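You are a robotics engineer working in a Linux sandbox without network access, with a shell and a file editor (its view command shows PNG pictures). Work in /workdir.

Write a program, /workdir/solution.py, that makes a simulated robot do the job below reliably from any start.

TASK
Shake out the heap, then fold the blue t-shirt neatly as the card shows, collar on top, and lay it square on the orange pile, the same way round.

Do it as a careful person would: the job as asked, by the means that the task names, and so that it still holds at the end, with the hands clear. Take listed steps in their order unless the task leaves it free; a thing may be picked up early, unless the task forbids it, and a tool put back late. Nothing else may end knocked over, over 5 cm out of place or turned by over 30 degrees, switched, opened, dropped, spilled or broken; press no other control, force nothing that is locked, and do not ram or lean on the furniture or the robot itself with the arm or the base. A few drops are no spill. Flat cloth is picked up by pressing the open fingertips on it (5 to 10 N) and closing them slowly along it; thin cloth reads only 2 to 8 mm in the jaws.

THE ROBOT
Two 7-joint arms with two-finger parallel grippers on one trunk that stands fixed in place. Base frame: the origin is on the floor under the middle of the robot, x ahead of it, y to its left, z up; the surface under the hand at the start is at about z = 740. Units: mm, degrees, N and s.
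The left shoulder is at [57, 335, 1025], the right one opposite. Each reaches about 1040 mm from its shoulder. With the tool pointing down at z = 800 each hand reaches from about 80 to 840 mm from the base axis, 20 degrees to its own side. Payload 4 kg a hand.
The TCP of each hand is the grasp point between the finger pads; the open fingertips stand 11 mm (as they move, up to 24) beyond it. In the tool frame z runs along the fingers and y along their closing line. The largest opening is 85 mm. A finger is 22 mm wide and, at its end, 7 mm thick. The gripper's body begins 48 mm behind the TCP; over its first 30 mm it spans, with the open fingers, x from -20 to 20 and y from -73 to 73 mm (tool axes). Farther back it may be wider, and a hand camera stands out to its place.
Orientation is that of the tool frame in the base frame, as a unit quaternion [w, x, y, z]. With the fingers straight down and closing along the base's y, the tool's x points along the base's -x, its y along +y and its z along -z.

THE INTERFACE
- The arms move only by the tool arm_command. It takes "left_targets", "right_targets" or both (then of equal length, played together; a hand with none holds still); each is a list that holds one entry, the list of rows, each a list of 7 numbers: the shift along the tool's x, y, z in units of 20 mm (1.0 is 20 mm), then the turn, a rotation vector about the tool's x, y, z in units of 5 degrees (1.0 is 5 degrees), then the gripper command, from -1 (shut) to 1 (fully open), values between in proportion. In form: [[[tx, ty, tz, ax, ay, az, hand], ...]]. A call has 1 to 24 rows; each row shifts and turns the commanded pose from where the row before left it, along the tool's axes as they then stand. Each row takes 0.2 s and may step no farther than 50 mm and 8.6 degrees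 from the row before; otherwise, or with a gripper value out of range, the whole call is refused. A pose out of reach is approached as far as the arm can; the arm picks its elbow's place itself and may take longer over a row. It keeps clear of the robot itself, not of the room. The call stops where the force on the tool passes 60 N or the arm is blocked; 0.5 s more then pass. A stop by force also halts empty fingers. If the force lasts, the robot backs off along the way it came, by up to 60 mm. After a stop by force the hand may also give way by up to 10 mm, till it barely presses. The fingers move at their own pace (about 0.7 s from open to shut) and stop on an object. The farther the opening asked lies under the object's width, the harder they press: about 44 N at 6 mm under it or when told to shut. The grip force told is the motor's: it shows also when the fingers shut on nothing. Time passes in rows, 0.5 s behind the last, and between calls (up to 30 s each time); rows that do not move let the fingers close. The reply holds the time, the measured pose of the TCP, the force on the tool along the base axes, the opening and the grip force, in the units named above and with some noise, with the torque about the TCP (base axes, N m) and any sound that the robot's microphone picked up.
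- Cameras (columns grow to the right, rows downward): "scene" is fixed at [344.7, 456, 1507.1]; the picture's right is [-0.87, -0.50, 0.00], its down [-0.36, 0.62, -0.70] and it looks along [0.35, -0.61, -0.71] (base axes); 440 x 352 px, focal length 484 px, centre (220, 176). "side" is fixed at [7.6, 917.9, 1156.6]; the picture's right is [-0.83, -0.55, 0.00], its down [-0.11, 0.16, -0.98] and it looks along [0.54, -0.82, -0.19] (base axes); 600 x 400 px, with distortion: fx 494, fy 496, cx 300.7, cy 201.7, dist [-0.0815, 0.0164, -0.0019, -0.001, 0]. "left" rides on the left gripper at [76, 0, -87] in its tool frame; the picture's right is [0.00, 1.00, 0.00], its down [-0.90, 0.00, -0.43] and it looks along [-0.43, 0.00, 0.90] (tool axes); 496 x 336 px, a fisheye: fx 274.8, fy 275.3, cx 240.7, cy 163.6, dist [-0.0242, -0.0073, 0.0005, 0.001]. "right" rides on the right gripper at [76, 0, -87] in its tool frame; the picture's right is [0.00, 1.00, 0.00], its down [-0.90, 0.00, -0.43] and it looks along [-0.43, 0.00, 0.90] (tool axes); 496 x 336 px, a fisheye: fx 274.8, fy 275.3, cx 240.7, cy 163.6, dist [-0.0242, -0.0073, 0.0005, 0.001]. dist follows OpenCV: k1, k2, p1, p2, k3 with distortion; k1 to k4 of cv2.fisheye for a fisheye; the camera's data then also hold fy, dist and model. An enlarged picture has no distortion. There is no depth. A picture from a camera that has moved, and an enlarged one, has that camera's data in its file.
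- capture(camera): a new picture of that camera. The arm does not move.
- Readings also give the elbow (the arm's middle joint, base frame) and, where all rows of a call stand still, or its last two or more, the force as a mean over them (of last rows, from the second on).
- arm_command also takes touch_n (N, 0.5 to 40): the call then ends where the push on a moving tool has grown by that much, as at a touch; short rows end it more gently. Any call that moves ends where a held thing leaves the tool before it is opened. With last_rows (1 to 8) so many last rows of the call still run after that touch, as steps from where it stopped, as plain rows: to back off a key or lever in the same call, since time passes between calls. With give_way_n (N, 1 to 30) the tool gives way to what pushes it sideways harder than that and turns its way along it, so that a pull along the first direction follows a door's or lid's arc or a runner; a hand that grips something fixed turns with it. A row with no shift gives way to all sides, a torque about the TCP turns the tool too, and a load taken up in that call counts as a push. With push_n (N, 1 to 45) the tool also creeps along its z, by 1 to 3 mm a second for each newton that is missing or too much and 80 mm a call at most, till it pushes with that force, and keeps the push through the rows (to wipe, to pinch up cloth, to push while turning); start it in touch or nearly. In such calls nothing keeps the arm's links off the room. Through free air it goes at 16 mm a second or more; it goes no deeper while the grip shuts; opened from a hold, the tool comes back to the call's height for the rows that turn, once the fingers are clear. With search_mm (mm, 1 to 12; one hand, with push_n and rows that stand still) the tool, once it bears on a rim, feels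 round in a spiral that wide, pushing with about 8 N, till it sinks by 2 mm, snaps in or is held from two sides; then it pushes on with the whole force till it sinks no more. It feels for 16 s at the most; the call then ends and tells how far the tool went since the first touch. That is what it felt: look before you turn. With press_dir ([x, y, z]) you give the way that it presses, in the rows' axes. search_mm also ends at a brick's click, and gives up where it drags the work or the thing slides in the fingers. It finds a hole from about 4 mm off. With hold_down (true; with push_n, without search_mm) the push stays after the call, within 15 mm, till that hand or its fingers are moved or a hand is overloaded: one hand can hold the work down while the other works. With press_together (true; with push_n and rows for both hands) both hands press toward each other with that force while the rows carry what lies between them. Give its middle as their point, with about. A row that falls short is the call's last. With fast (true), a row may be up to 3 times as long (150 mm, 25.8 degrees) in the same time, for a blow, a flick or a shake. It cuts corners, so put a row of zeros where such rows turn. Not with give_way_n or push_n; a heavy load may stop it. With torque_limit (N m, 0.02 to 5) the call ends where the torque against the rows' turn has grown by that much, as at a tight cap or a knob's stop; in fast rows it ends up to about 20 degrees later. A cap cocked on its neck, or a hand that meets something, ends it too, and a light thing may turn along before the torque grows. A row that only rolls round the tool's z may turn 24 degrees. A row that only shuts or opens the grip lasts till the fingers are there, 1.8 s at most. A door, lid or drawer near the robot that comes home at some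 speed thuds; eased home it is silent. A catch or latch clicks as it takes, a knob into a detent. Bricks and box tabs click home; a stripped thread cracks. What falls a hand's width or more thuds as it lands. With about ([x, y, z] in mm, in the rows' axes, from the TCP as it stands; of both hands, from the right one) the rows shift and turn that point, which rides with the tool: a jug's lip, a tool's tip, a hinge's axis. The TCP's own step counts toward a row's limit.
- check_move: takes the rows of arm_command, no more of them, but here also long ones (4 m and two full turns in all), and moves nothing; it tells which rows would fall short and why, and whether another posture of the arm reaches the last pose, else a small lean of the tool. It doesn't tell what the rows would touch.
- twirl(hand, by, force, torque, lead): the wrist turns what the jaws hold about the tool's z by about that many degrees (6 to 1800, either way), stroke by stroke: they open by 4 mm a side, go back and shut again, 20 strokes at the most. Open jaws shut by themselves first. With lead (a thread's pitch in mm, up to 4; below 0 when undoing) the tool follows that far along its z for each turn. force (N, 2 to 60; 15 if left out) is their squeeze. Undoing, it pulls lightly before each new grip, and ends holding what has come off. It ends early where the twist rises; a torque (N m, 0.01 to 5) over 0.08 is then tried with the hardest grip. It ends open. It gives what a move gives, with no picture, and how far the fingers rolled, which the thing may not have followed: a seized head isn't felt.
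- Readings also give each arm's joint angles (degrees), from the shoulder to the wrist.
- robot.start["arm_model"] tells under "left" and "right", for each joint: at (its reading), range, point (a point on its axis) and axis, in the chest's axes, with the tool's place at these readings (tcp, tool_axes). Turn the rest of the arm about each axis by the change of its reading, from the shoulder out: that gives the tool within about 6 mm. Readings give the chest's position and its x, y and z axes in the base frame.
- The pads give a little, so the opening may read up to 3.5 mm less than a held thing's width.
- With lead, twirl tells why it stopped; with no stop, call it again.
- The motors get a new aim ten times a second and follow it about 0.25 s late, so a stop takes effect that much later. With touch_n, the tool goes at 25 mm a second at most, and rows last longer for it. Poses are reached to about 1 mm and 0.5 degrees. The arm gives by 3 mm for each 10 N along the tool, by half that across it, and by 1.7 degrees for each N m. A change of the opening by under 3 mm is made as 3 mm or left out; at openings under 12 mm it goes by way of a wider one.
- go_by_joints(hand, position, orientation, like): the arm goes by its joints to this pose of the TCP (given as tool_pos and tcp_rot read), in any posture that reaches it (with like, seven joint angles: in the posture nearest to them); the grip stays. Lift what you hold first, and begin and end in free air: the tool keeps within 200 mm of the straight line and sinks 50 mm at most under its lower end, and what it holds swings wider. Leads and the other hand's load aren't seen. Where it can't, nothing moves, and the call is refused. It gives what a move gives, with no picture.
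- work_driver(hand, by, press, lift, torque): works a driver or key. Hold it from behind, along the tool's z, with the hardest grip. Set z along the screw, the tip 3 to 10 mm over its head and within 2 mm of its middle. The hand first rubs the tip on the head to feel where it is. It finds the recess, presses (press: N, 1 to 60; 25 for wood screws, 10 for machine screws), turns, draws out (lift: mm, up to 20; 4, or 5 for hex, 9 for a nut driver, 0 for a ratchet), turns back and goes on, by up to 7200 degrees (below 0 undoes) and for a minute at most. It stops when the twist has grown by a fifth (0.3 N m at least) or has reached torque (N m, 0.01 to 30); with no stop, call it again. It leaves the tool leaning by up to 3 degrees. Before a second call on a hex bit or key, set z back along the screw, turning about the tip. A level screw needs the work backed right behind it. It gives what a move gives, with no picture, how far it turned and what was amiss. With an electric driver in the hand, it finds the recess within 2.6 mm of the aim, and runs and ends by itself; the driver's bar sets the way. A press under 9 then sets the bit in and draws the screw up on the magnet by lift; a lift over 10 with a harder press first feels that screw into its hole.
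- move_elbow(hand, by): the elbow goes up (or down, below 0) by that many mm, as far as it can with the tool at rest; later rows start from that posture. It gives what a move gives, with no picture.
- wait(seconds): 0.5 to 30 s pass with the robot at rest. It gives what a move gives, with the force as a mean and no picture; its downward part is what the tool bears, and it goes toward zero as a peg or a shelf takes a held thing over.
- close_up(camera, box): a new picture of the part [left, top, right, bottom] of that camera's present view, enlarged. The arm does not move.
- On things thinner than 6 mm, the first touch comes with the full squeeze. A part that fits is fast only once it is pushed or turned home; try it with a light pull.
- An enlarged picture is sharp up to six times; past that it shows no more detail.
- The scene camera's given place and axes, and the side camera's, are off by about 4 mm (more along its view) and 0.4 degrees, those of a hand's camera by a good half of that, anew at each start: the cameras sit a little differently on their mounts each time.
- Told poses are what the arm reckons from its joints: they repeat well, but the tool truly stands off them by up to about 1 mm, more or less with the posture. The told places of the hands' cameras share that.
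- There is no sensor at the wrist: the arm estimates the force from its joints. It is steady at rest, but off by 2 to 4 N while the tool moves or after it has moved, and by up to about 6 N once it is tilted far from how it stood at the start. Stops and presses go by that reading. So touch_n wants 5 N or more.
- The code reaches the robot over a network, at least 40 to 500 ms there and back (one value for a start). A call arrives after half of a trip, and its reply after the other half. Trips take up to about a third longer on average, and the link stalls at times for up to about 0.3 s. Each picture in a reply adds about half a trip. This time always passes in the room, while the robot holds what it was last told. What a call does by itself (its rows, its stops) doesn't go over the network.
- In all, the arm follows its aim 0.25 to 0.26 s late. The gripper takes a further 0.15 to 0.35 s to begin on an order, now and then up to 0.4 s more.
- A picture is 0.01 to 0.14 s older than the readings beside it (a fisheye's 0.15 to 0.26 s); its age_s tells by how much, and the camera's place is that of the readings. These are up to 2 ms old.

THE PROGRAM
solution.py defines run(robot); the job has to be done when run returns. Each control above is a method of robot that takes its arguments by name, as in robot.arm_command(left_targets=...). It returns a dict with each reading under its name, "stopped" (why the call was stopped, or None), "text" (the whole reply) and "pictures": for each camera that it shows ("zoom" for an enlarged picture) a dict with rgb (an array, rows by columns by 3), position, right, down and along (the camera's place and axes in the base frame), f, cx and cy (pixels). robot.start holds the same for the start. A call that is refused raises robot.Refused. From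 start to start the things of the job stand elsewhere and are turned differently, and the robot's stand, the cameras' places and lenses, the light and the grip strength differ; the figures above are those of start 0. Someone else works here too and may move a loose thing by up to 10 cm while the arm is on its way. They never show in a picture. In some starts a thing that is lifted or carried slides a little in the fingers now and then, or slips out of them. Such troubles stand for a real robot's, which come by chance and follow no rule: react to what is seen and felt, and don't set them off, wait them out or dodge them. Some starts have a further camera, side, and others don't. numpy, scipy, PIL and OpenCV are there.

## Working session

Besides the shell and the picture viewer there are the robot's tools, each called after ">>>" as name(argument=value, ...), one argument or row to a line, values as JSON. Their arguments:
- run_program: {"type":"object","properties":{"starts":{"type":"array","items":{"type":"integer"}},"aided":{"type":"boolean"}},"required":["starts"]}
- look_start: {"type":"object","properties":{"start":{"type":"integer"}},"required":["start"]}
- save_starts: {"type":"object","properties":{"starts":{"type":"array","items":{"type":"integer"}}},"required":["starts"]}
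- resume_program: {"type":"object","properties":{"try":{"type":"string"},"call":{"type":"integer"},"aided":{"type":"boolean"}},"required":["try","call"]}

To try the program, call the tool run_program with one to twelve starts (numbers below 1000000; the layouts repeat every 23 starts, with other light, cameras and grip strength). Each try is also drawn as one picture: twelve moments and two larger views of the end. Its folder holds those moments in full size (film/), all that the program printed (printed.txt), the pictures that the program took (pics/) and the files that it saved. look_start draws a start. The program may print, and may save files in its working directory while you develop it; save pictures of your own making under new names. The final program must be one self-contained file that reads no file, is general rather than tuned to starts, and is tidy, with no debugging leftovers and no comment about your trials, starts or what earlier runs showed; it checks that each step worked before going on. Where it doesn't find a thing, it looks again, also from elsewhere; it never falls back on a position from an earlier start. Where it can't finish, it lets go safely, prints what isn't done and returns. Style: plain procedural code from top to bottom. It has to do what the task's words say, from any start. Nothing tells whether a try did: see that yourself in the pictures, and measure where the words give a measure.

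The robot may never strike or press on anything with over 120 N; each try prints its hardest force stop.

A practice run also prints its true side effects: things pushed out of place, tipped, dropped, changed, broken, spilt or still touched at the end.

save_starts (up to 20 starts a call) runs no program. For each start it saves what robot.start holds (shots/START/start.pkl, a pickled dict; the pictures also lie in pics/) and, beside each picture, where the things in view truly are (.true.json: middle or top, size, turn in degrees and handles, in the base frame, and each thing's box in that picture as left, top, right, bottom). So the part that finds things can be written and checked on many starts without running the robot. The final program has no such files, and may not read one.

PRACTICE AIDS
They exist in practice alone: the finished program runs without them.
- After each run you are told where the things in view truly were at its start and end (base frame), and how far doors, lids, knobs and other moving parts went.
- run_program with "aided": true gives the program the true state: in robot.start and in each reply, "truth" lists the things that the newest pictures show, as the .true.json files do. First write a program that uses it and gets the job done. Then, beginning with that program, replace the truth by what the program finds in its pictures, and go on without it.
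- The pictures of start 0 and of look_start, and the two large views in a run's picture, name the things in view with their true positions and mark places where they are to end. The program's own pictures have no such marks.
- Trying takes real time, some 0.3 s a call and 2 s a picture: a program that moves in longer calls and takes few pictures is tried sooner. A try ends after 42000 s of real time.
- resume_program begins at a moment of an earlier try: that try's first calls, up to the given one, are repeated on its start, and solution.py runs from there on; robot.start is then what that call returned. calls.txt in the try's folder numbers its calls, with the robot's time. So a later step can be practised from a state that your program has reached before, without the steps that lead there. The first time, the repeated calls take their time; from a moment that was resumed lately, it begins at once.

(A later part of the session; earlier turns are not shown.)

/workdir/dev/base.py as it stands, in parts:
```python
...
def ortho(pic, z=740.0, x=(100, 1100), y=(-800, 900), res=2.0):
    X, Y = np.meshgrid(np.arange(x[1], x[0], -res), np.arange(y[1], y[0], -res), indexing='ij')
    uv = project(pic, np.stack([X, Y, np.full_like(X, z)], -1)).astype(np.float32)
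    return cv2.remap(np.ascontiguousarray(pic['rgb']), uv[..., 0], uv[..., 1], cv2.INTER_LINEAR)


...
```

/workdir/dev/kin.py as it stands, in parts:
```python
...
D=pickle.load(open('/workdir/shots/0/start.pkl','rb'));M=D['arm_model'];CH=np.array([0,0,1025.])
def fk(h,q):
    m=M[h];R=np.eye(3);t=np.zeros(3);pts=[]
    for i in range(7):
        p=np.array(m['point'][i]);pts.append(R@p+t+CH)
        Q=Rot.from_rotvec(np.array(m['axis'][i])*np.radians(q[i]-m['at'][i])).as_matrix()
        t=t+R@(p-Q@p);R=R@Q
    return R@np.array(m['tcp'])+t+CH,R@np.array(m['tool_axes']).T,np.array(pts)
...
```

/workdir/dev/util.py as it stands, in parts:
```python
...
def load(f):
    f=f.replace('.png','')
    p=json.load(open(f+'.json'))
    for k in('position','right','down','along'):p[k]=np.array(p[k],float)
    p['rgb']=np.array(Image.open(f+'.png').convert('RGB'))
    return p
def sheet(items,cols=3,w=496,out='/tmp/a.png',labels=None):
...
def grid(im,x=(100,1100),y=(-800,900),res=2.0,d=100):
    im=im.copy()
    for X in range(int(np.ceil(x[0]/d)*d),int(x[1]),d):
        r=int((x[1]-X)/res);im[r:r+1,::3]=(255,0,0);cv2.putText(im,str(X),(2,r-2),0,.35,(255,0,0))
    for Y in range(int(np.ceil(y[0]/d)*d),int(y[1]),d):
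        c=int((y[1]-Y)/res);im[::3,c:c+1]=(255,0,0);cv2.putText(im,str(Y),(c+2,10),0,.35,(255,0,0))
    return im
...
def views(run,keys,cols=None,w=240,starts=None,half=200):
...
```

```bash
cd /workdir/dev; cat e4.py; cat e5.py; cat util.py; cat kin.py; ls /workdir /workdir/runs
```

```text
SIDE = {'left': 1.0, 'right': -1.0}


def park(h):
    return (np.array([400, S['yc'] + 400 * SIDE[h], 1230]), frame(0, 25), 85)


def lookpose():
    return (np.array([400, S['yc'], 1290]), frame(0, 22), 85)


def tip_of(mask, p, inset=18):
    P = points(mask)
    d = unit(p - P[np.linalg.norm(P - p, axis=1) < 50].mean(0))
    return p - d * inset, d


def pinch(goals, w=45):
    """goals: hand -> (xy, camera azimuth)"""
    z = 740 + TIP - 1.5
    move(**{h: [([*p, z + 100], frame(a), w), ([*p, z + 12],), ([*p, z],), ([*p, z],)] + [([*p, z + 0.2 * k], None, v) for k, v in enumerate((0.75 * w, 0.5 * w, 0.25 * w, 0, 0, 0), 1)] for h, (p, a) in goals.items()}); log('shut', *goals)


def cam_az(h, closing_az):
    return -25 * SIDE[h] + wrap(closing_az + 90 + 25 * SIDE[h], 180)


def look(h, name):
    pic = shot(h); logtruth()
    img = top(pic)
    m, y = shirt_mask(img)
    S['img'] = img
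    return m


def hang_and_lay():
    yc = S['yc']
    p = pos('right')
    move(right=[(p + [0, 0, 130],), ([600, yc + 290, 1320], frame(45, 60))]); log('hang', 'right'); logtruth()
    move(right=([430, yc - 310, 790], frame(45, 0)), step=48); log('laid', 'right')


def two_lay(L, Lmax, sign=-1):
    yc = S['yc']
    pl, pr = pos('left'), pos('right')
    x0, x1 = (720, 290) if sign < 0 else (290, 720)
    move(left=[(pl + [0, 0, 130],), ([x0, yc + L / 2, 1220], frame(-90, 35, -20))],
         right=[(pr + [0, 0, 130],), ([x0, yc - L / 2, 1220], frame(90, 35, 20))]); log('hang2', *HANDS)
    move(left=([x0, yc + Lmax / 2, 1220],), right=([x0, yc - Lmax / 2, 1220],), step=20, opts=dict(touch_n=6)); log(f"stretched {S['left_wrist_force']} {S['right_wrist_force']}", *HANDS); logtruth()
    L = pos('left')[1] - pos('right')[1] - 14
    shot('scene')
    move(left=([x1, yc + L / 2, 780], frame(-90, 0)), right=([x1, yc - L / 2, 780], frame(90, 0))); log('laid2', *HANDS)
    move(left=[(None, None, 45)] + [(pos('left') + [0, 0, 1],), (pos('left') + [0, 0, 2],), (pos('left') + [0, 0, 100],), park('left')], right=[(None, None, 45)] + [(pos('right') + [0, 0, 1],), (pos('right') + [0, 0, 2],), (pos('right') + [0, 0, 100],), lookpose()]); log('away', *HANDS)


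def tr():
    return [t for t in S['truth'] if 'blue' in t['name']][0]


def run(robot):
    begin(robot)
    pile = points(pile_mask(top(robot.start['pictures']['left'], 775)))
    S['yc'] = yc = pile[:, 1].mean() - 455
    for h, like in (('left', [-20, 5, -30, 80, 5, 80, -10]), ('right', [10, 5, -20, 70, 5, 90, -20])):
        p, R, _ = park(h) if h == 'left' else lookpose()
        note(robot.go_by_joints(hand=h, position=p.tolist(), orientation=quat(R), like=like)); log('home', h)
    m = look('right', 'heap')
    O = outline(m); c = points(m).mean(0)
    rest = cv2.morphologyEx(m.astype(np.uint8), cv2.MORPH_OPEN, disc(30))
    dist = cv2.distanceTransform(1 - rest, cv2.DIST_L2, 5)
    px = to_px(O).round().astype(int)
    p = O[np.argmax(dist[px[:, 1], px[:, 0]] * RES + 0.3 * np.linalg.norm(O - c, axis=1))]
    g, d = tip_of(m, p, 12); save('heap', S['img'], [g])
    pinch({'right': (g, cam_az('right', azim(d) + 90))})
    hang_and_lay()
    move(right=[(None, None, 50)] + [(pos('right') + [0, 0, k],) for k in (1, 2, 100)] + [lookpose()]); log('away', 'right')
    m = look('right', 'a')
    O = outline(m); p = O[np.argmax(np.linalg.norm(O - [430, yc - 310], axis=1))]
    g, d = tip_of(m, p, 14); save('a', S['img'], [g])
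    pinch({'right': (g, cam_az('right', azim(d) + 90))}, 36)
    hang_and_lay()
    move(left=([430, yc + 150, 1290], frame(0, 22), 85)); log('look', 'left')
    m = look('left', 'b')
    O = outline(m); p = O[np.argmax(np.linalg.norm(O - [430, yc - 310], axis=1))]
    g, d = tip_of(m, p, 14); save('b', S['img'], [g])
    L = np.linalg.norm(g - pos('right')[:2])
    pinch({'left': (g, cam_az('left', azim(d) + 90))}, 36)
    two_lay(L - 15, 560)
    for name, idx, Lmax in (('c', (2, 3), 520), ('d', (0, 1), 300)):
        m = look('right', name)
        a, b = [np.array(tr()['own_corners'][i][:2]) for i in idx]
        if a[1] < b[1]:
            a, b = b, a
        save(name, S['img'], [a, b])
        t = np.clip(wrap(azim(a - b) - 90), -60, 60)
        if np.linalg.norm(a - b) < 200:
            return
        pinch({'left': (a, -90 + t), 'right': (b, 90 + t)}, 40)
        two_lay(np.linalg.norm(a - b) - 15, Lmax)
    m = look('right', 'e'); save('e', S['img'])
    zoom('right', [90, 20, 400, 290])


def run(robot):
    begin(robot); S['yc'] = yc = -100
    home(True)
    m = look('e')
    O = outline(m)
    g = {}
    for h in HANDS:
        y = -92 + SIDE[h] * 118
        n = O[(abs(O[:, 1] - y) < 2)]; p = n[np.argmax(n[:, 0])]
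        d = heading(30 * SIDE[h])
        g[h] = (p - 5 * d, frame(-60 * SIDE[h], 15, -60 * SIDE[h]))
    pinch(g)
    shot('scene')
    pl, pr = pos('left'), pos('right')
    L = np.linalg.norm(pl - pr) + 6
    F = lambda h, a, b: turn('y', -a) @ frame(-90 * SIDE[h], b)
    move(**{h: [(pos(h) + [-10, 0, 100],), ([450, yc + SIDE[h] * L / 2, 1050], F(h, 10, 15)), ([735, yc + SIDE[h] * L / 2, 1200], F(h, 35, 15))] for h in HANDS}); log('hang', *HANDS); logtruth()
    shot('scene'); shot('side')
    move(**{h: [([300, yc + SIDE[h] * L / 2, 775], F(h, -15, 15))] for h in HANDS}); log('laid', *HANDS)
    release(HANDS)
    retreat()
    look('f'); fine('f', (500, yc))
import sys,json,glob,os
import numpy as np
from PIL import Image, ImageDraw
sys.path.insert(0,'/workdir/dev')
def load(f):
    f=f.replace('.png','')
    p=json.load(open(f+'.json'))
    for k in('position','right','down','along'):p[k]=np.array(p[k],float)
    p['rgb']=np.array(Image.open(f+'.png').convert('RGB'))
    return p
def sheet(items,cols=3,w=496,out='/tmp/a.png',labels=None):
    ims=[]
    for k,i in enumerate(items):
        lab=labels[k] if labels else (os.path.basename(i) if isinstance(i,str) else '')
        im=Image.open(i).convert('RGB') if isinstance(i,str) else Image.fromarray(i).convert('RGB')
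        im=im.resize((w,int(im.height*w/im.width)),Image.LANCZOS)
        ImageDraw.Draw(im).text((3,3),str(lab),fill=(255,0,0))
        ims.append(im)
    rows=[ims[i:i+cols] for i in range(0,len(ims),cols)]
    o=Image.new('RGB',(min(cols,len(ims))*w,sum(max(i.height for i in r) for r in rows)));y=0
    for r in rows:
        for k,i in enumerate(r):o.paste(i,(k*w,y))
        y+=max(i.height for i in r)
    o.save(out)
def pics(run,pat='*'):
    d=glob.glob(f'/workdir/runs/{int(run):03d}_*')[0]
    return sorted(glob.glob(f'{d}/pics/{pat}.png'))
import cv2
def grid(im,x=(100,1100),y=(-800,900),res=2.0,d=100):
    im=im.copy()
    for X in range(int(np.ceil(x[0]/d)*d),int(x[1]),d):
        r=int((x[1]-X)/res);im[r:r+1,::3]=(255,0,0);cv2.putText(im,str(X),(2,r-2),0,.35,(255,0,0))
    for Y in range(int(np.ceil(y[0]/d)*d),int(y[1]),d):
        c=int((y[1]-Y)/res);im[::3,c:c+1]=(255,0,0);cv2.putText(im,str(Y),(c+2,10),0,.35,(255,0,0))
    return im
def rundirs(run):
    return sorted(glob.glob(f'/workdir/runs/{int(run):03d}_*'),key=lambda d:int(d.split('start')[-1].split('_')[0]))
def views(run,keys,cols=None,w=240,starts=None,half=200):
    L=[];N=[]
    for d in rundirs(run):
        s=int(d.split('start')[-1].split('_')[0])
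        if starts and s not in starts: continue
        yc=-110
        try: yc=[float(l.split('r: [')[1].split(',')[1]) for l in open(d+'/log.txt') if 'home r' in l][0]
        except Exception: pass
        for k in keys:
            f=sorted(glob.glob(f'{d}/v*_{k}.png'));c=int((640-yc)/2)
            L.append(np.array(Image.open(f[-1]))[60:370,c-half:c+half] if f else np.zeros((310,2*half,3),np.uint8));N.append(f'{s}{k}')
    sheet(L,cols=cols or len(keys),w=w,labels=N)
def show(run,pats,cols=3,w=520):
    d=rundirs(run)[0];L=[]
    for p in pats:L+=sorted(glob.glob(f'{d}/{p}.png'))
    sheet(L,cols=cols,w=w)
import numpy as np,pickle
from scipy.spatial.transform import Rotation as Rot
from scipy.optimize import least_squares
D=pickle.load(open('/workdir/shots/0/start.pkl','rb'));M=D['arm_model'];CH=np.array([0,0,1025.])
def fk(h,q):
    m=M[h];R=np.eye(3);t=np.zeros(3);pts=[]
    for i in range(7):
        p=np.array(m['point'][i]);pts.append(R@p+t+CH)
        Q=Rot.from_rotvec(np.array(m['axis'][i])*np.radians(q[i]-m['at'][i])).as_matrix()
        t=t+R@(p-Q@p);R=R@Q
    return R@np.array(m['tcp'])+t+CH,R@np.array(m['tool_axes']).T,np.array(pts)
def ik(h,p,R,q0,w=0.02):
    lo,hi=np.array(M[h]['range']).T
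    def f(q):
        a,B,_=fk(h,q)
        return np.r_[a-p,np.degrees(Rot.from_matrix(B.T@R).as_rotvec())*3,w*(q-q0)]
    r=least_squares(f,np.clip(q0,lo+1,hi-1),bounds=(lo,hi))
    return r.x,np.linalg.norm(r.fun[:6])
def frame(z,x):
    z=np.array(z,float);z/=np.linalg.norm(z);x=np.array(x,float);x-=z*(x@z);x/=np.linalg.norm(x)
    return np.stack([x,np.cross(z,x),z],1)
/workdir:
dev
pics
runs
shots
solution.py
start0

/workdir/runs:
002_start0
003_start0
004_start0
004_start1
004_start2
004_start3
005_start0
005_start11
005_start12
005_start14
005_start17
005_start18
005_start2
005_start3
005_start5
005_start7
005_start8
005_start9
006_start1
006_start10
006_start11
006_start13
006_start14
006_start15
006_start16
006_start17
006_start19
006_start4
006_start5
006_start6
007_start16
```

View /workdir/start0/pics/000_scene.png

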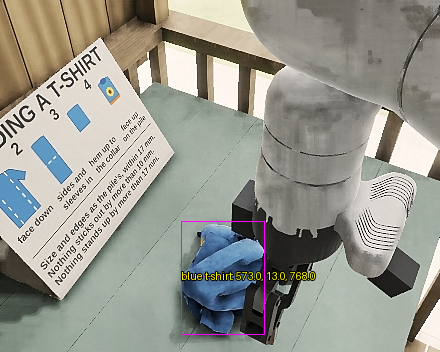

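```bash
cd /workdir/dev; python3 -c "
from util import *
views(6,['heap','a','b','c','d','e'],starts=[1,4,10,14,16,19],w=260)
"; cat /workdir/runs/006_start16/log.txt | cut -c1-260; cat /workdir/runs/007_start16/log.txt | cut -c1-260; ls /workdir/runs/007_start16 /workdir/runs/007_start16/pics /workdir/runs/006_start16
```

```text
[2 8.4s 6r] home l: [400, 288, 1230] Fz-1.7 w85.2 j[-17, -13, -19, 88, -3, 79, -2] 
[3 18.1s 13r] home r: [400, -112, 1290] Fz2.0 w85.2 j[27, 4, -19, 61, 17, 99, -41] 
   truth [[536, -95, 742], [581, -175, 742], [616, -196, 741], [543, -28, 741], [703, -102, 742]] 0.2 813.0
[5 29.6s 169r] shut r: [723, -114, 765] Fz3.1 w3.2 j[17, 71, -5, 36, 5, 73, -45] 
[6 33.5s 228r] hang r: [599, 177, 1319] Fz0.5 w3.2 j[29, 25, -24, 55, 16, 42, -6] 
   truth [[604, 178, 858], [591, 133, 894], [614, 229, 1123], [532, 195, 1017], [598, 206, 1262]] 0.1 1320.0
[7 37.7s 285r] laid r: [432, -424, 790] Fz1.8 w3.2 j[-24, 34, -13, 118, 14, 29, 46] 
[8 42.7s 326r] away r: [401, -110, 1290] Fz-0.3 w85.2 j[9, 7, -43, 59, 22, 101, -44] 
   truth [[558, -80, 755], [515, -133, 742], [490, -313, 769], [413, -183, 760], [402, -409, 780]] 0.37 790.0
[10 53.4s 422r] shut r: [570, -83, 766] Fz4.1 w2.4 j[7, 58, -37, 79, 39, 56, -2] 
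[11 57.3s 464r] hang r: [602, 176, 1320] Fz1.6 w2.4 j[19, 29, -47, 54, 35, 45, -16] 
   truth [[607, 181, 1309], [542, 200, 1017], [648, 249, 804], [609, 205, 962], [566, 97, 869]] 0.14 1317.0
[12 61.5s 510r] laid r: [429, -425, 793] Fz1.2 w2.4 j[-41, 40, -38, 117, 42, 38, 20] 
[13 64.0s 543r] look l: [431, 38, 1291] Fz-0.4 w85.2 j[23, 20, -49, 46, 38, 107, -54] 
   truth [[424, -430, 782], [471, -251, 749], [549, 9, 755], [463, -168, 758], [547, -139, 742]] 0.38 789.0
[15 70.2s 629r] shut l: [547, 8, 766] Fz3.6 w3.2 j[10, 65, -52, 74, 52, 64, 14] 
[16 74.2s 679r] hang2 l: [722, 104, 1216] Fz-2.4 w2.8 j[-1, 41, -64, 40, 50, 80, 53] r: [720, -332, 1221] Fz1.1 w2.4 j[-32, 38, -65, 48, 33, 75, 75] 
[17 77.4s 715r] stretched [-0.5, -4.6, -2.4] [0.7, 7.0, 1.7] l: [719, 164, 1220] Fz-2.4 w2.8 j[-12, 40, -69, 45, 48, 78, 57] r: [720, -389, 1220] Fz1.7 w2.4 j[-37, 39, -66, 45, 31, 77, 82] 
   truth [[726, -393, 1210], [716, -161, 1043], [729, 163, 1208], [746, -232, 939], [733, 0, 1034]] 0.16 1218.0
[19 81.0s 763r] laid2 l: [292, 160, 780] Fz0.9 w2.8 j[2, 39, -47, 135, 62, 32, -10] r: [292, -387, 780] Fz0.7 w2.4 j[-40, 32, -34, 144, 64, 19, 37] 
[20 86.7s 789r] away l: [401, 287, 1230] Fz-2.0 w84.8 j[-100, 18, -135, 87, 27, 85, -32] r: [402, -109, 1286] Fz0.7 w85.2 j[-112, -6, -147, 61, 10, 97, -33] 
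   truth [[310, -456, 754], [414, -208, 746], [210, -1, 744], [570, -255, 743], [439, -35, 742]] 0.63 776.0
[23 96.3s 855r] shut l: [214, -1, 765] Fz10.3 w3.6 j[-103, -37, -159, 122, -29, 26, 2] r: [570, -256, 766] Fz9.3 w3.2 j[-158, -50, -151, 91, -30, 47, 163] 
[24 101.2s 914r] hang2 l: [722, 102, 1213] Fz-2.8 w3.6 j[-151, -34, -146, 42, -27, 74, 84] r: [718, -322, 1217] Fz1.2 w2.8 j[-167, -32, -130, 49, -49, 82, 113] 
[25 103.7s 942r] stretched [-0.3, 0.2, -2.0] [1.5, 2.5, 1.3] l: [720, 146, 1220] Fz-2.0 w3.6 j[-154, -32, -143, 44, -31, 75, 89] r: [720, -372, 1220] Fz1.3 w2.8 j[-175, -33, -132, 46, -51, 85, 116] 
   truth [[712, -267, 881], [729, 14, 897], [727, 144, 1211], [731, -368, 1203], [764, -109, 1146]] 0.16 1218.0
[27 107.7s 983r] laid2 l: [289, 141, 781] Fz0.3 w3.6 j[-126, -31, -155, 134, -36, 22, 92] r: [293, -365, 777] Fz0.2 w2.8 j[-168, -31, -146, 145, -62, 19, 170] 
[28 113.2s 995r] away l: [402, 287, 1230] Fz-2.5 w84.8 j[-119, 15, -143, 87, 18, 82, -23] r: [398, -111, 1290] Fz1.4 w84.8 j[-95, -40, -48, 60, -53, 117, 12] 
   truth [[570, -261, 742], [560, 12, 743], [287, 136, 751], [305, -354, 751], [366, -104, 752]] 0.7 764.0
[30 124.2s 1082r] shut l: [560, 11, 766] Fz7.5 w3.2 j[-136, -58, -151, 72, -29, 57, 77] r: [571, -259, 766] Fz8.8 w3.6 j[-144, -60, -123, 90, -56, 62, 129] 
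[31 127.2s 1109r] hang2 l: [720, 16, 1214] Fz-2.8 w2.8 j[-146, -40, -146, 29, -25, 79, 73] r: [718, -240, 1217] Fz1.5 w3.2 j[-152, -36, -112, 50, -57, 83, 108] 
[32 128.7s 1121r] stretched [-0.8, -0.7, -2.4] [0.6, 3.6, -0.1] l: [719, 37, 1222] Fz-2.4 w2.8 j[-147, -38, -146, 32, -25, 79, 76] r: [720, -262, 1220] Fz-0.1 w3.2 j[-155, -36, -113, 49, -58, 85, 110] 
   truth [[733, -258, 1201], [737, 31, 1203], [760, 53, 864], [741, -272, 860], [752, -95, 793]] 0.12 1220.0
[34 133.0s 1157r] laid2 l: [290, 31, 780] Fz-0.2 w2.8 j[-111, -37, -152, 119, -32, 32, 72] r: [292, -253, 780] Fz0.2 w3.2 j[-125, -38, -123, 142, -68, 34, 150] 
[35 138.6s 1177r] away l: [402, 288, 1231] Fz-1.9 w85.2 j[-109, 17, -139, 87, 23, 83, -27] r: [400, -114, 1290] Fz1.1 w85.2 j[-95, -39, -50, 60, -51, 116, 11] 
   truth [[267, -244, 760], [301, 28, 746], [609, 75, 755], [592, -296, 741], [684, -96, 743]] 0.88 772.0
[2 146.1s 736r] home l: [445, 140, 1290] Fz-0.3 w85.2 j[18, 15, -21, 46, 14, 110, -32] 
[3 151.2s 739r] home r: [445, -240, 1290] Fz0.5 w85.2 j[2, 8, -17, 54, 7, 106, -16] 
   truth [[267, -244, 760], [301, 28, 746], [609, 75, 755], [592, -296, 741], [684, -96, 743]] 0.88 772.0
[6 161.8s 804r] shut l: [644, 26, 768] Fz2.1 w2.4 j[10, 59, -26, 72, 20, 41, 24] r: [638, -212, 768] Fz5.5 w3.6 j[-8, 53, -22, 86, 8, 35, 49] 
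[8 165.9s 833r] hang l: [733, 22, 1198] Fz-2.3 w2.4 j[12, 39, -37, 39, 30, 69, 59] r: [736, -221, 1198] Fz1.4 w3.2 j[-13, 32, -36, 52, 12, 64, 80] 
   truth [[755, -281, 808], [757, 9, 792], [712, 71, 1076], [838, -226, 1116], [783, -100, 1182]] 0.15 1202.0
[11 170.2s 865r] laid l: [301, 21, 776] Fz-0.6 w2.0 j[9, 47, -40, 116, 15, 27, 36] r: [302, -219, 772] Fz0.6 w3.2 j[-18, 41, -32, 130, 7, 26, 72] 
[13 178.0s 890r] away l: [446, 140, 1289] Fz-1.6 w85.2 j[21, 14, -16, 47, 12, 109, -31] r: [445, -239, 1290] Fz0.0 w84.8 j[0, 8, -20, 54, 8, 106, -17] 
   truth [[653, -283, 742], [663, -1, 742], [363, 49, 745], [391, -193, 748], [243, -101, 752]] 0.86 779.0
/workdir/runs/006_start16:
calls.txt
film
film.png
log.txt
pics
printed.txt
solution.py
v004_heap.png
v009_a.png
v014_b.png
v021_c.png
v029_d.png
v036_e.png

/workdir/runs/007_start16:
calls.txt
f016_f.png
film
film.png
log.txt
pics
printed.txt
solution.py
v005_e.png
v015_f.png

/workdir/runs/007_start16/pics:
052_zoom.json
052_zoom.png
056_left.json
056_left.png
057_right.json
057_right.png
060_scene.json
060_scene.png
062_scene.json
062_scene.png
063_side.json
063_side.png
068_left.json
068_left.png
069_right.json
069_right.png
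070_zoom.json
070_zoom.png
```

View /tmp/a.png

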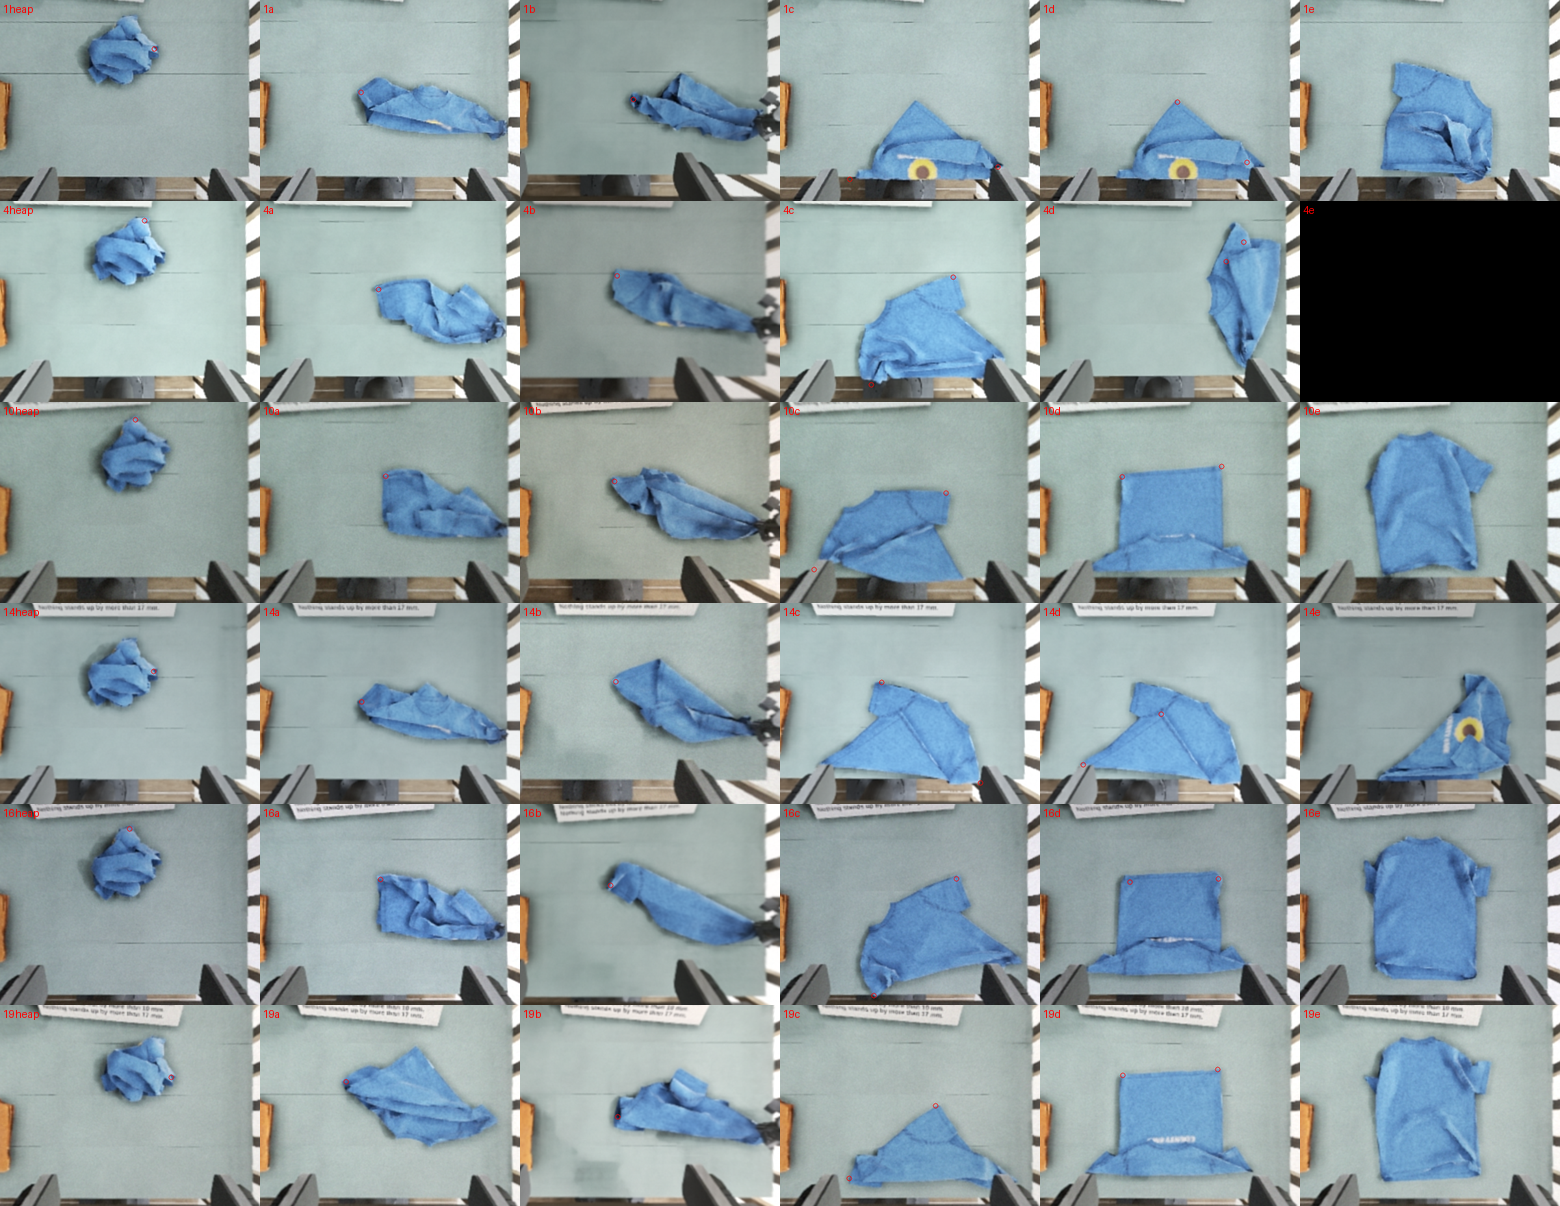

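```bash
cd /workdir/dev; cat > /tmp/t.py <<'E'
from util import *
exec(open('base.py').read()); exec(open('vis.py').read())
import glob
L=[]
for f in ['/workdir/runs/007_start16/pics/052_zoom','/workdir/runs/007_start16/pics/070_zoom']:
    p=load(f); x=(180,800); y=(-420,220)
    L.append(grid(ortho(p,743,x,y,0.8),x,y,0.8,50))
sheet(L,cols=2,w=800)
E
python3 /tmp/t.py; cat /workdir/runs/007_start16/calls.txt | tail -22 | cut -c1-150
```

```text
30 127.2 s arm_command
31 128.7 s arm_command
32 128.8 s capture
33 133.0 s arm_command
34 138.6 s arm_command
35 138.7 s capture
36 138.9 s close_up
37 146.1 s go_by_joints
38 151.2 s go_by_joints
39 151.2 s capture
40 151.3 s capture
41 161.8 s arm_command
42 161.8 s capture
43 165.9 s arm_command
44 165.9 s capture
45 166.1 s capture
46 170.2 s arm_command
47 172.9 s arm_command
48 178.0 s arm_command
49 178.1 s capture
50 178.2 s capture
51 178.4 s close_upTraceback (most recent call last):
  File "/tmp/t.py", line 1, in <module>
    from util import *
ModuleNotFoundError: No module named 'util'
```

View /tmp/a.png

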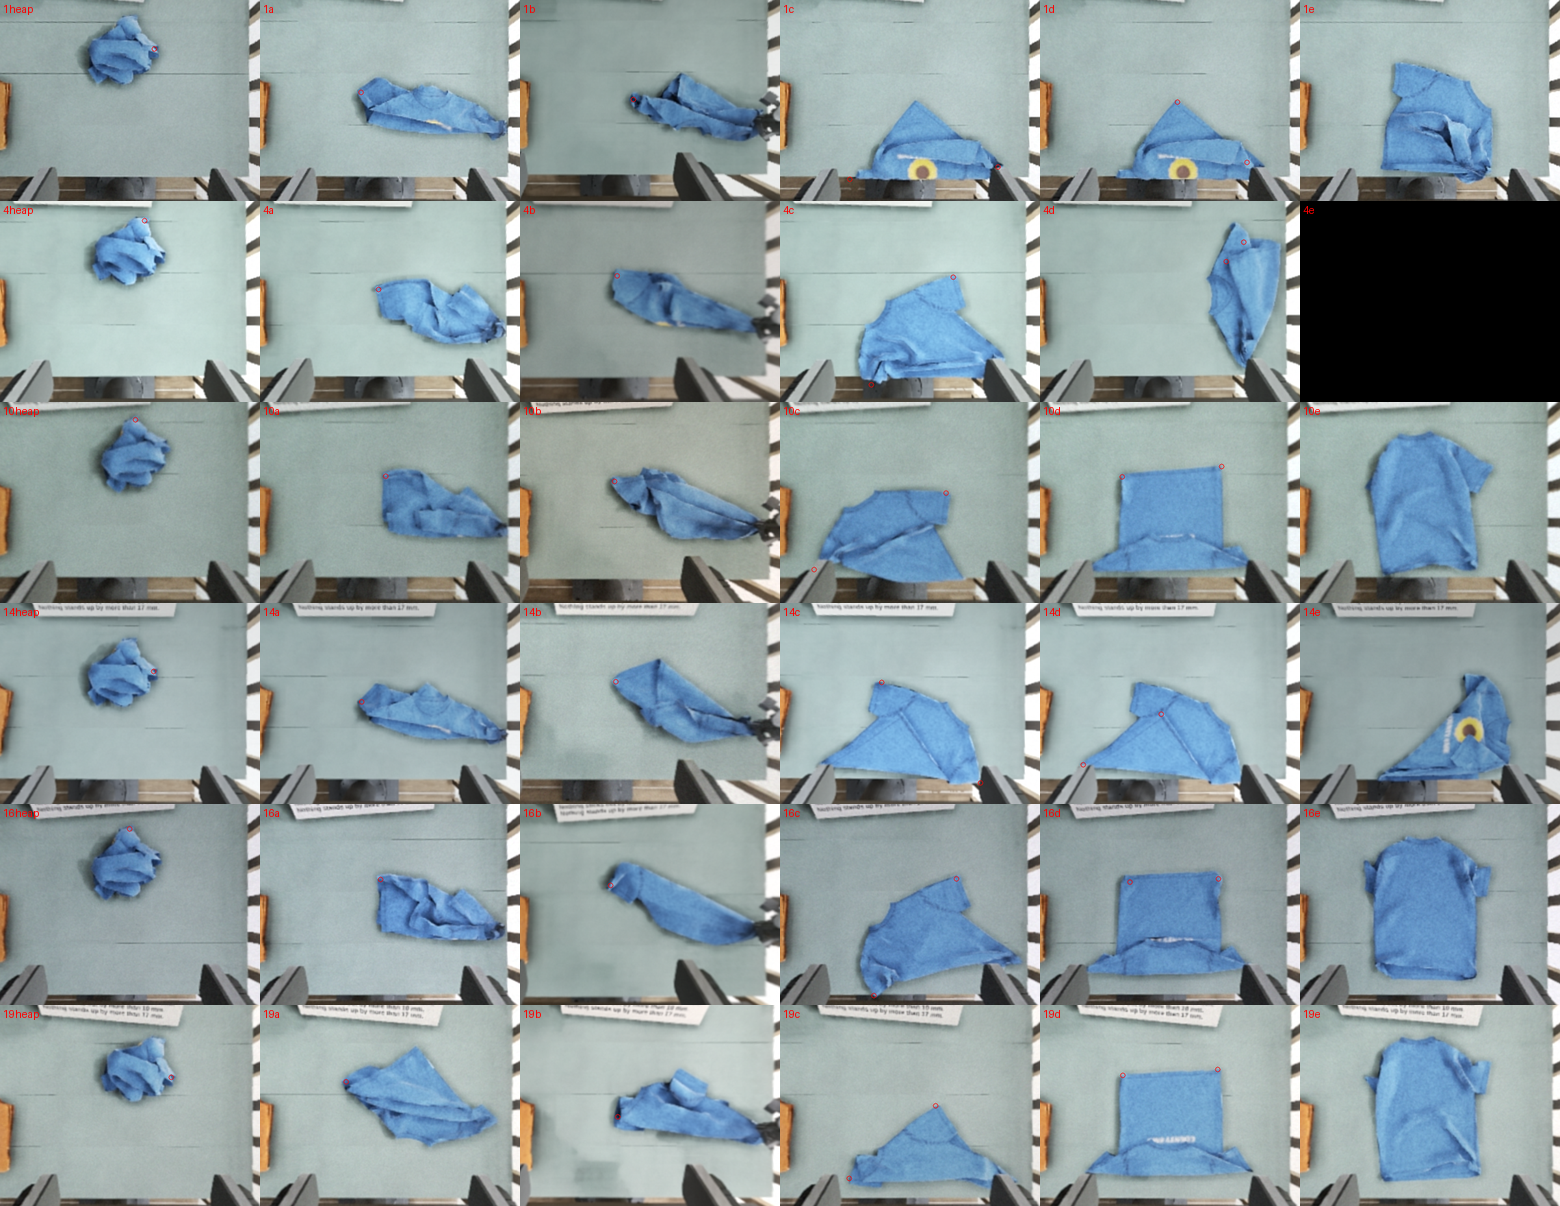

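```bash
cd /workdir/dev; PYTHONPATH=. python3 /tmp/t.py && echo ok
```

```text
Traceback (most recent call last):
  File "/tmp/t.py", line 1, in <module>
    from util import *
  File "/workdir/dev/util.py", line 28, in <module>
    import cv2
ModuleNotFoundError: No module named 'cv2'
```

View /tmp/a.png

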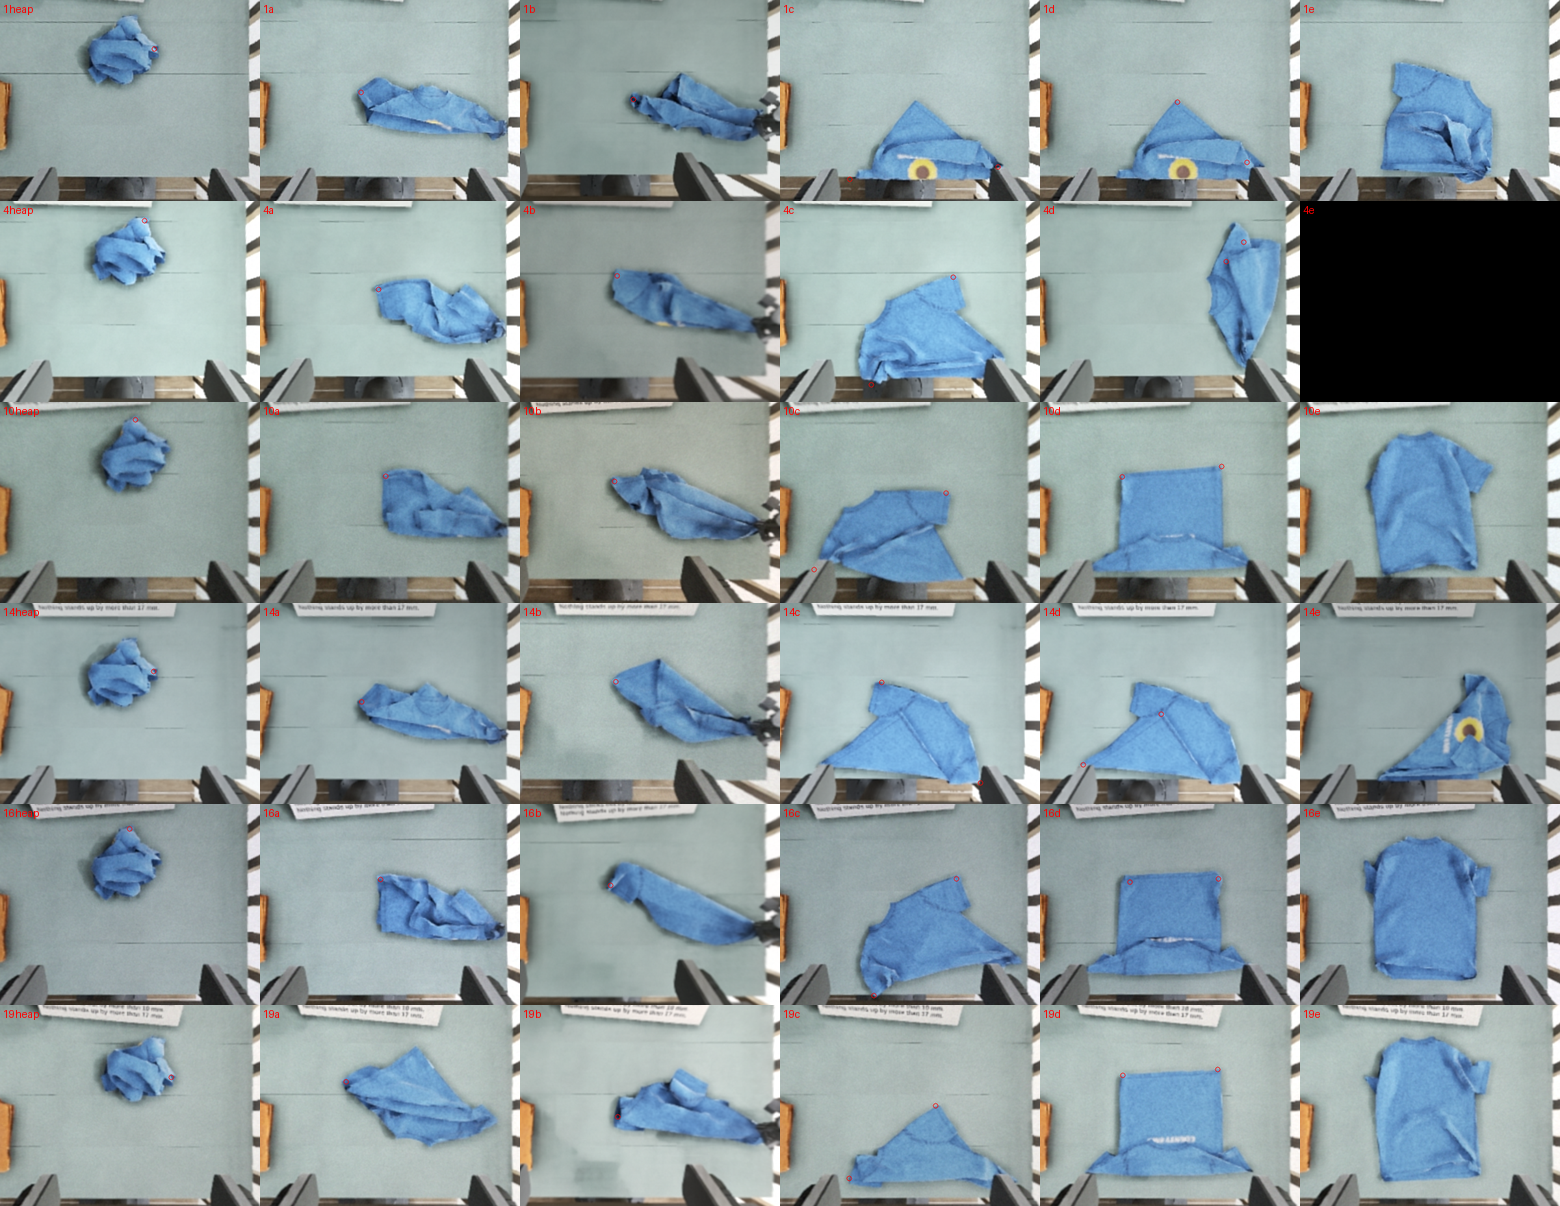

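```bash
cd /workdir/dev; rm -f /tmp/a.png; python3 - < /tmp/t.py && echo ok
```

```text
ok
```

View /tmp/a.png

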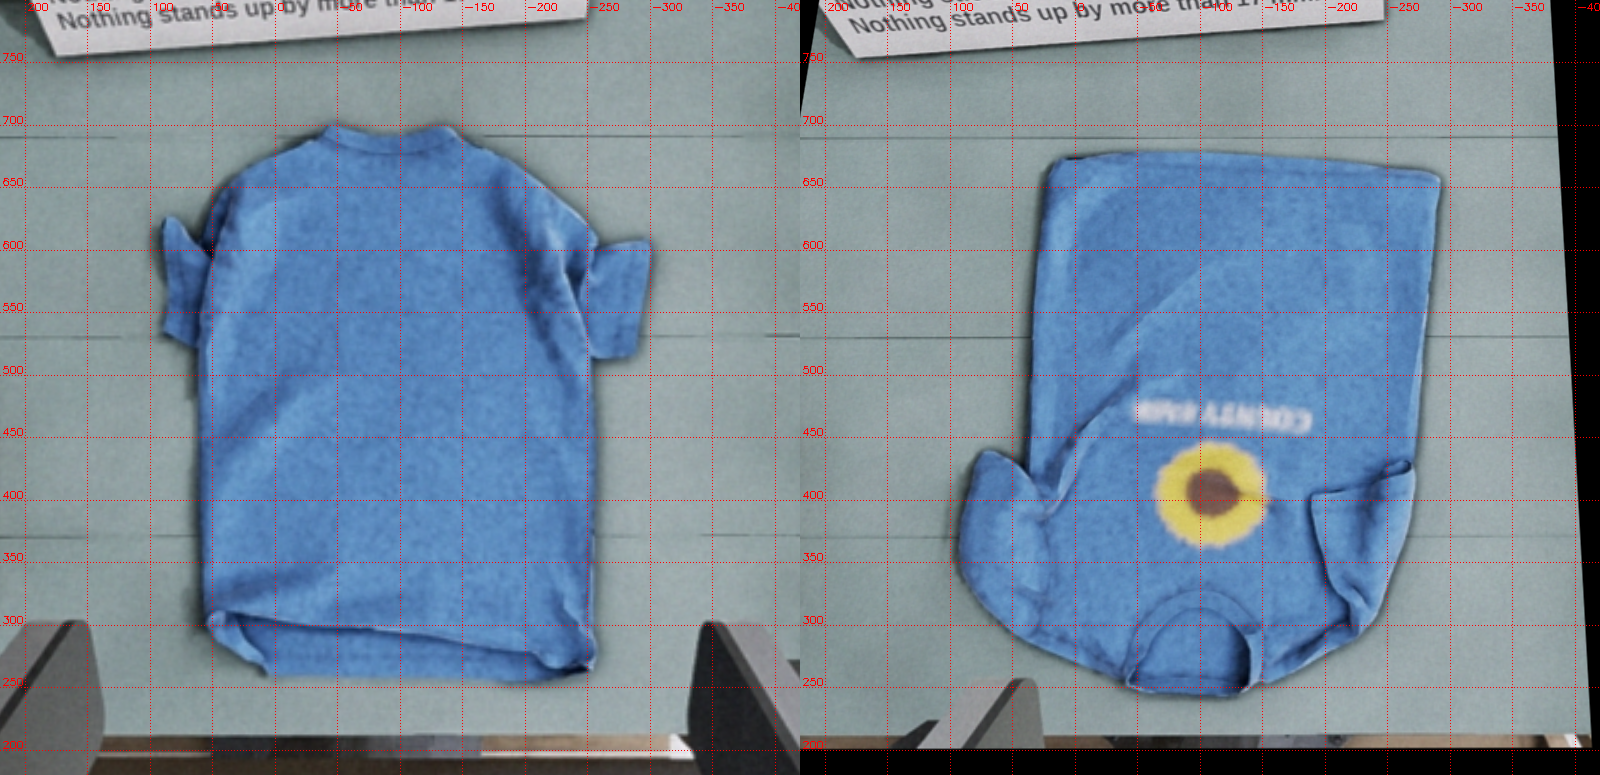

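```bash
cd /workdir/dev; python3 - <<'E'
from kin import *
np.set_printoptions(suppress=True,precision=1)
for h in ('left','right'):
    print(h,np.array(M[h]['range']).tolist())
    p,R,pts=fk(h,np.zeros(7));print(p,pts.tolist() if h=='left' else '')
print(np.round(R,2))
print(D.keys())
E
sed -n 1,3p /workdir/runs/007_start16/printed.txt | cut -c1-300; cat /workdir/shots/16/*/*left*.true.json 2>/dev/null | head -c 1500; ls /workdir/shots/16 /workdir/shots/16/*
```

```text
left [[-175.0, 175.0], [-126.0, 126.0], [-175.0, 175.0], [2.0, 145.0], [-175.0, 175.0], [-117.0, 117.0], [-175.0, 175.0]]
[  60.2  328.5 2069.7] [[60.0, 330.0, 896.6], [60.01078538540813, 335.4203213627479, 1025.0], [60.043493991162364, 341.75600431885795, 1235.3435001411424], [60.0308353854046, 335.3303200035419, 1445.764341363773], [60.037014387024726, 328.8853165553089, 1654.2051288607795], [60.09186224454919, 328.77190818565566, 1760.1977424253773], [60.14087699566994, 328.54219107719786, 1927.5977269761659]]
right [[-175.0, 175.0], [-126.0, 126.0], [-175.0, 175.0], [2.0, 145.0], [-175.0, 175.0], [-117.0, 117.0], [-175.0, 175.0]]
[  60.2 -328.6 2069.7] 
[[-1.  0.  0.]
 [-0. -1. -0.]
 [ 0. -0.  1.]]
dict_keys(['stopped', 'text', 't', 'left_tool_pos', 'left_tcp_rot', 'left_wrist_force', 'left_ft_torque', 'left_grip_width', 'left_grasp_force', 'left_joint angles', 'left_elbow', 'right_tool_pos', 'right_tcp_rot', 'right_wrist_force', 'right_ft_torque', 'right_grip_width', 'right_grasp_force', 'right_joint angles', 'right_elbow', 'chest position', 'chest axes', 'pictures', 'arm_model'])
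{"time_s": 0.0, "things": [{"name": "blue t-shirt", "centre": [602.0, -101.0, 768.0], "corners": [[497.0, -41.0, 753.0], [607.0, -213.0, 751.0], [725.0, -126.0, 747.0], [587.0, -2.0, 778.0]], "top_z": 813.0, "own_corners": [[536.0, -95.0, 742.0], [581.0, -175.0, 742.0], [616.0, -196.0, 741.0], [543.0, -28.0, 741.0]], "lies_open": 0.2, "neck": [703.0, -102.0, 742.0], "box": [9, 102, 110, 232]}, {"name": "folded orange t-shirt", "centre": [417.0, 342.0, 771.0], "size": [189.0, 229.0, 21.0], "yaw": -88.0, "tilt": 0, "foot_top_z": [761.0, 782.0], "box": [273, -52, 439, 134]}, {"name": "folded orange t-shirt", "centre": [428.0, 348.0, 750.0], "size": [189.0, 229.0, 21.0], "yaw": -90.0, "tilt": 0, "foot_top_z": [738.0, 762.0], "box": [282, 90, 381, 127]}]}/workdir/shots/16/start.pkl

/workdir/shots/16:
pics
start.pkl

/workdir/shots/16/pics:
000_left.json
000_left.png
000_left.true.json
000_right.json
000_right.png
000_right.true.json
000_scene.json
000_scene.png
000_scene.true.json
000_side.json
000_side.png
000_side.true.json
```

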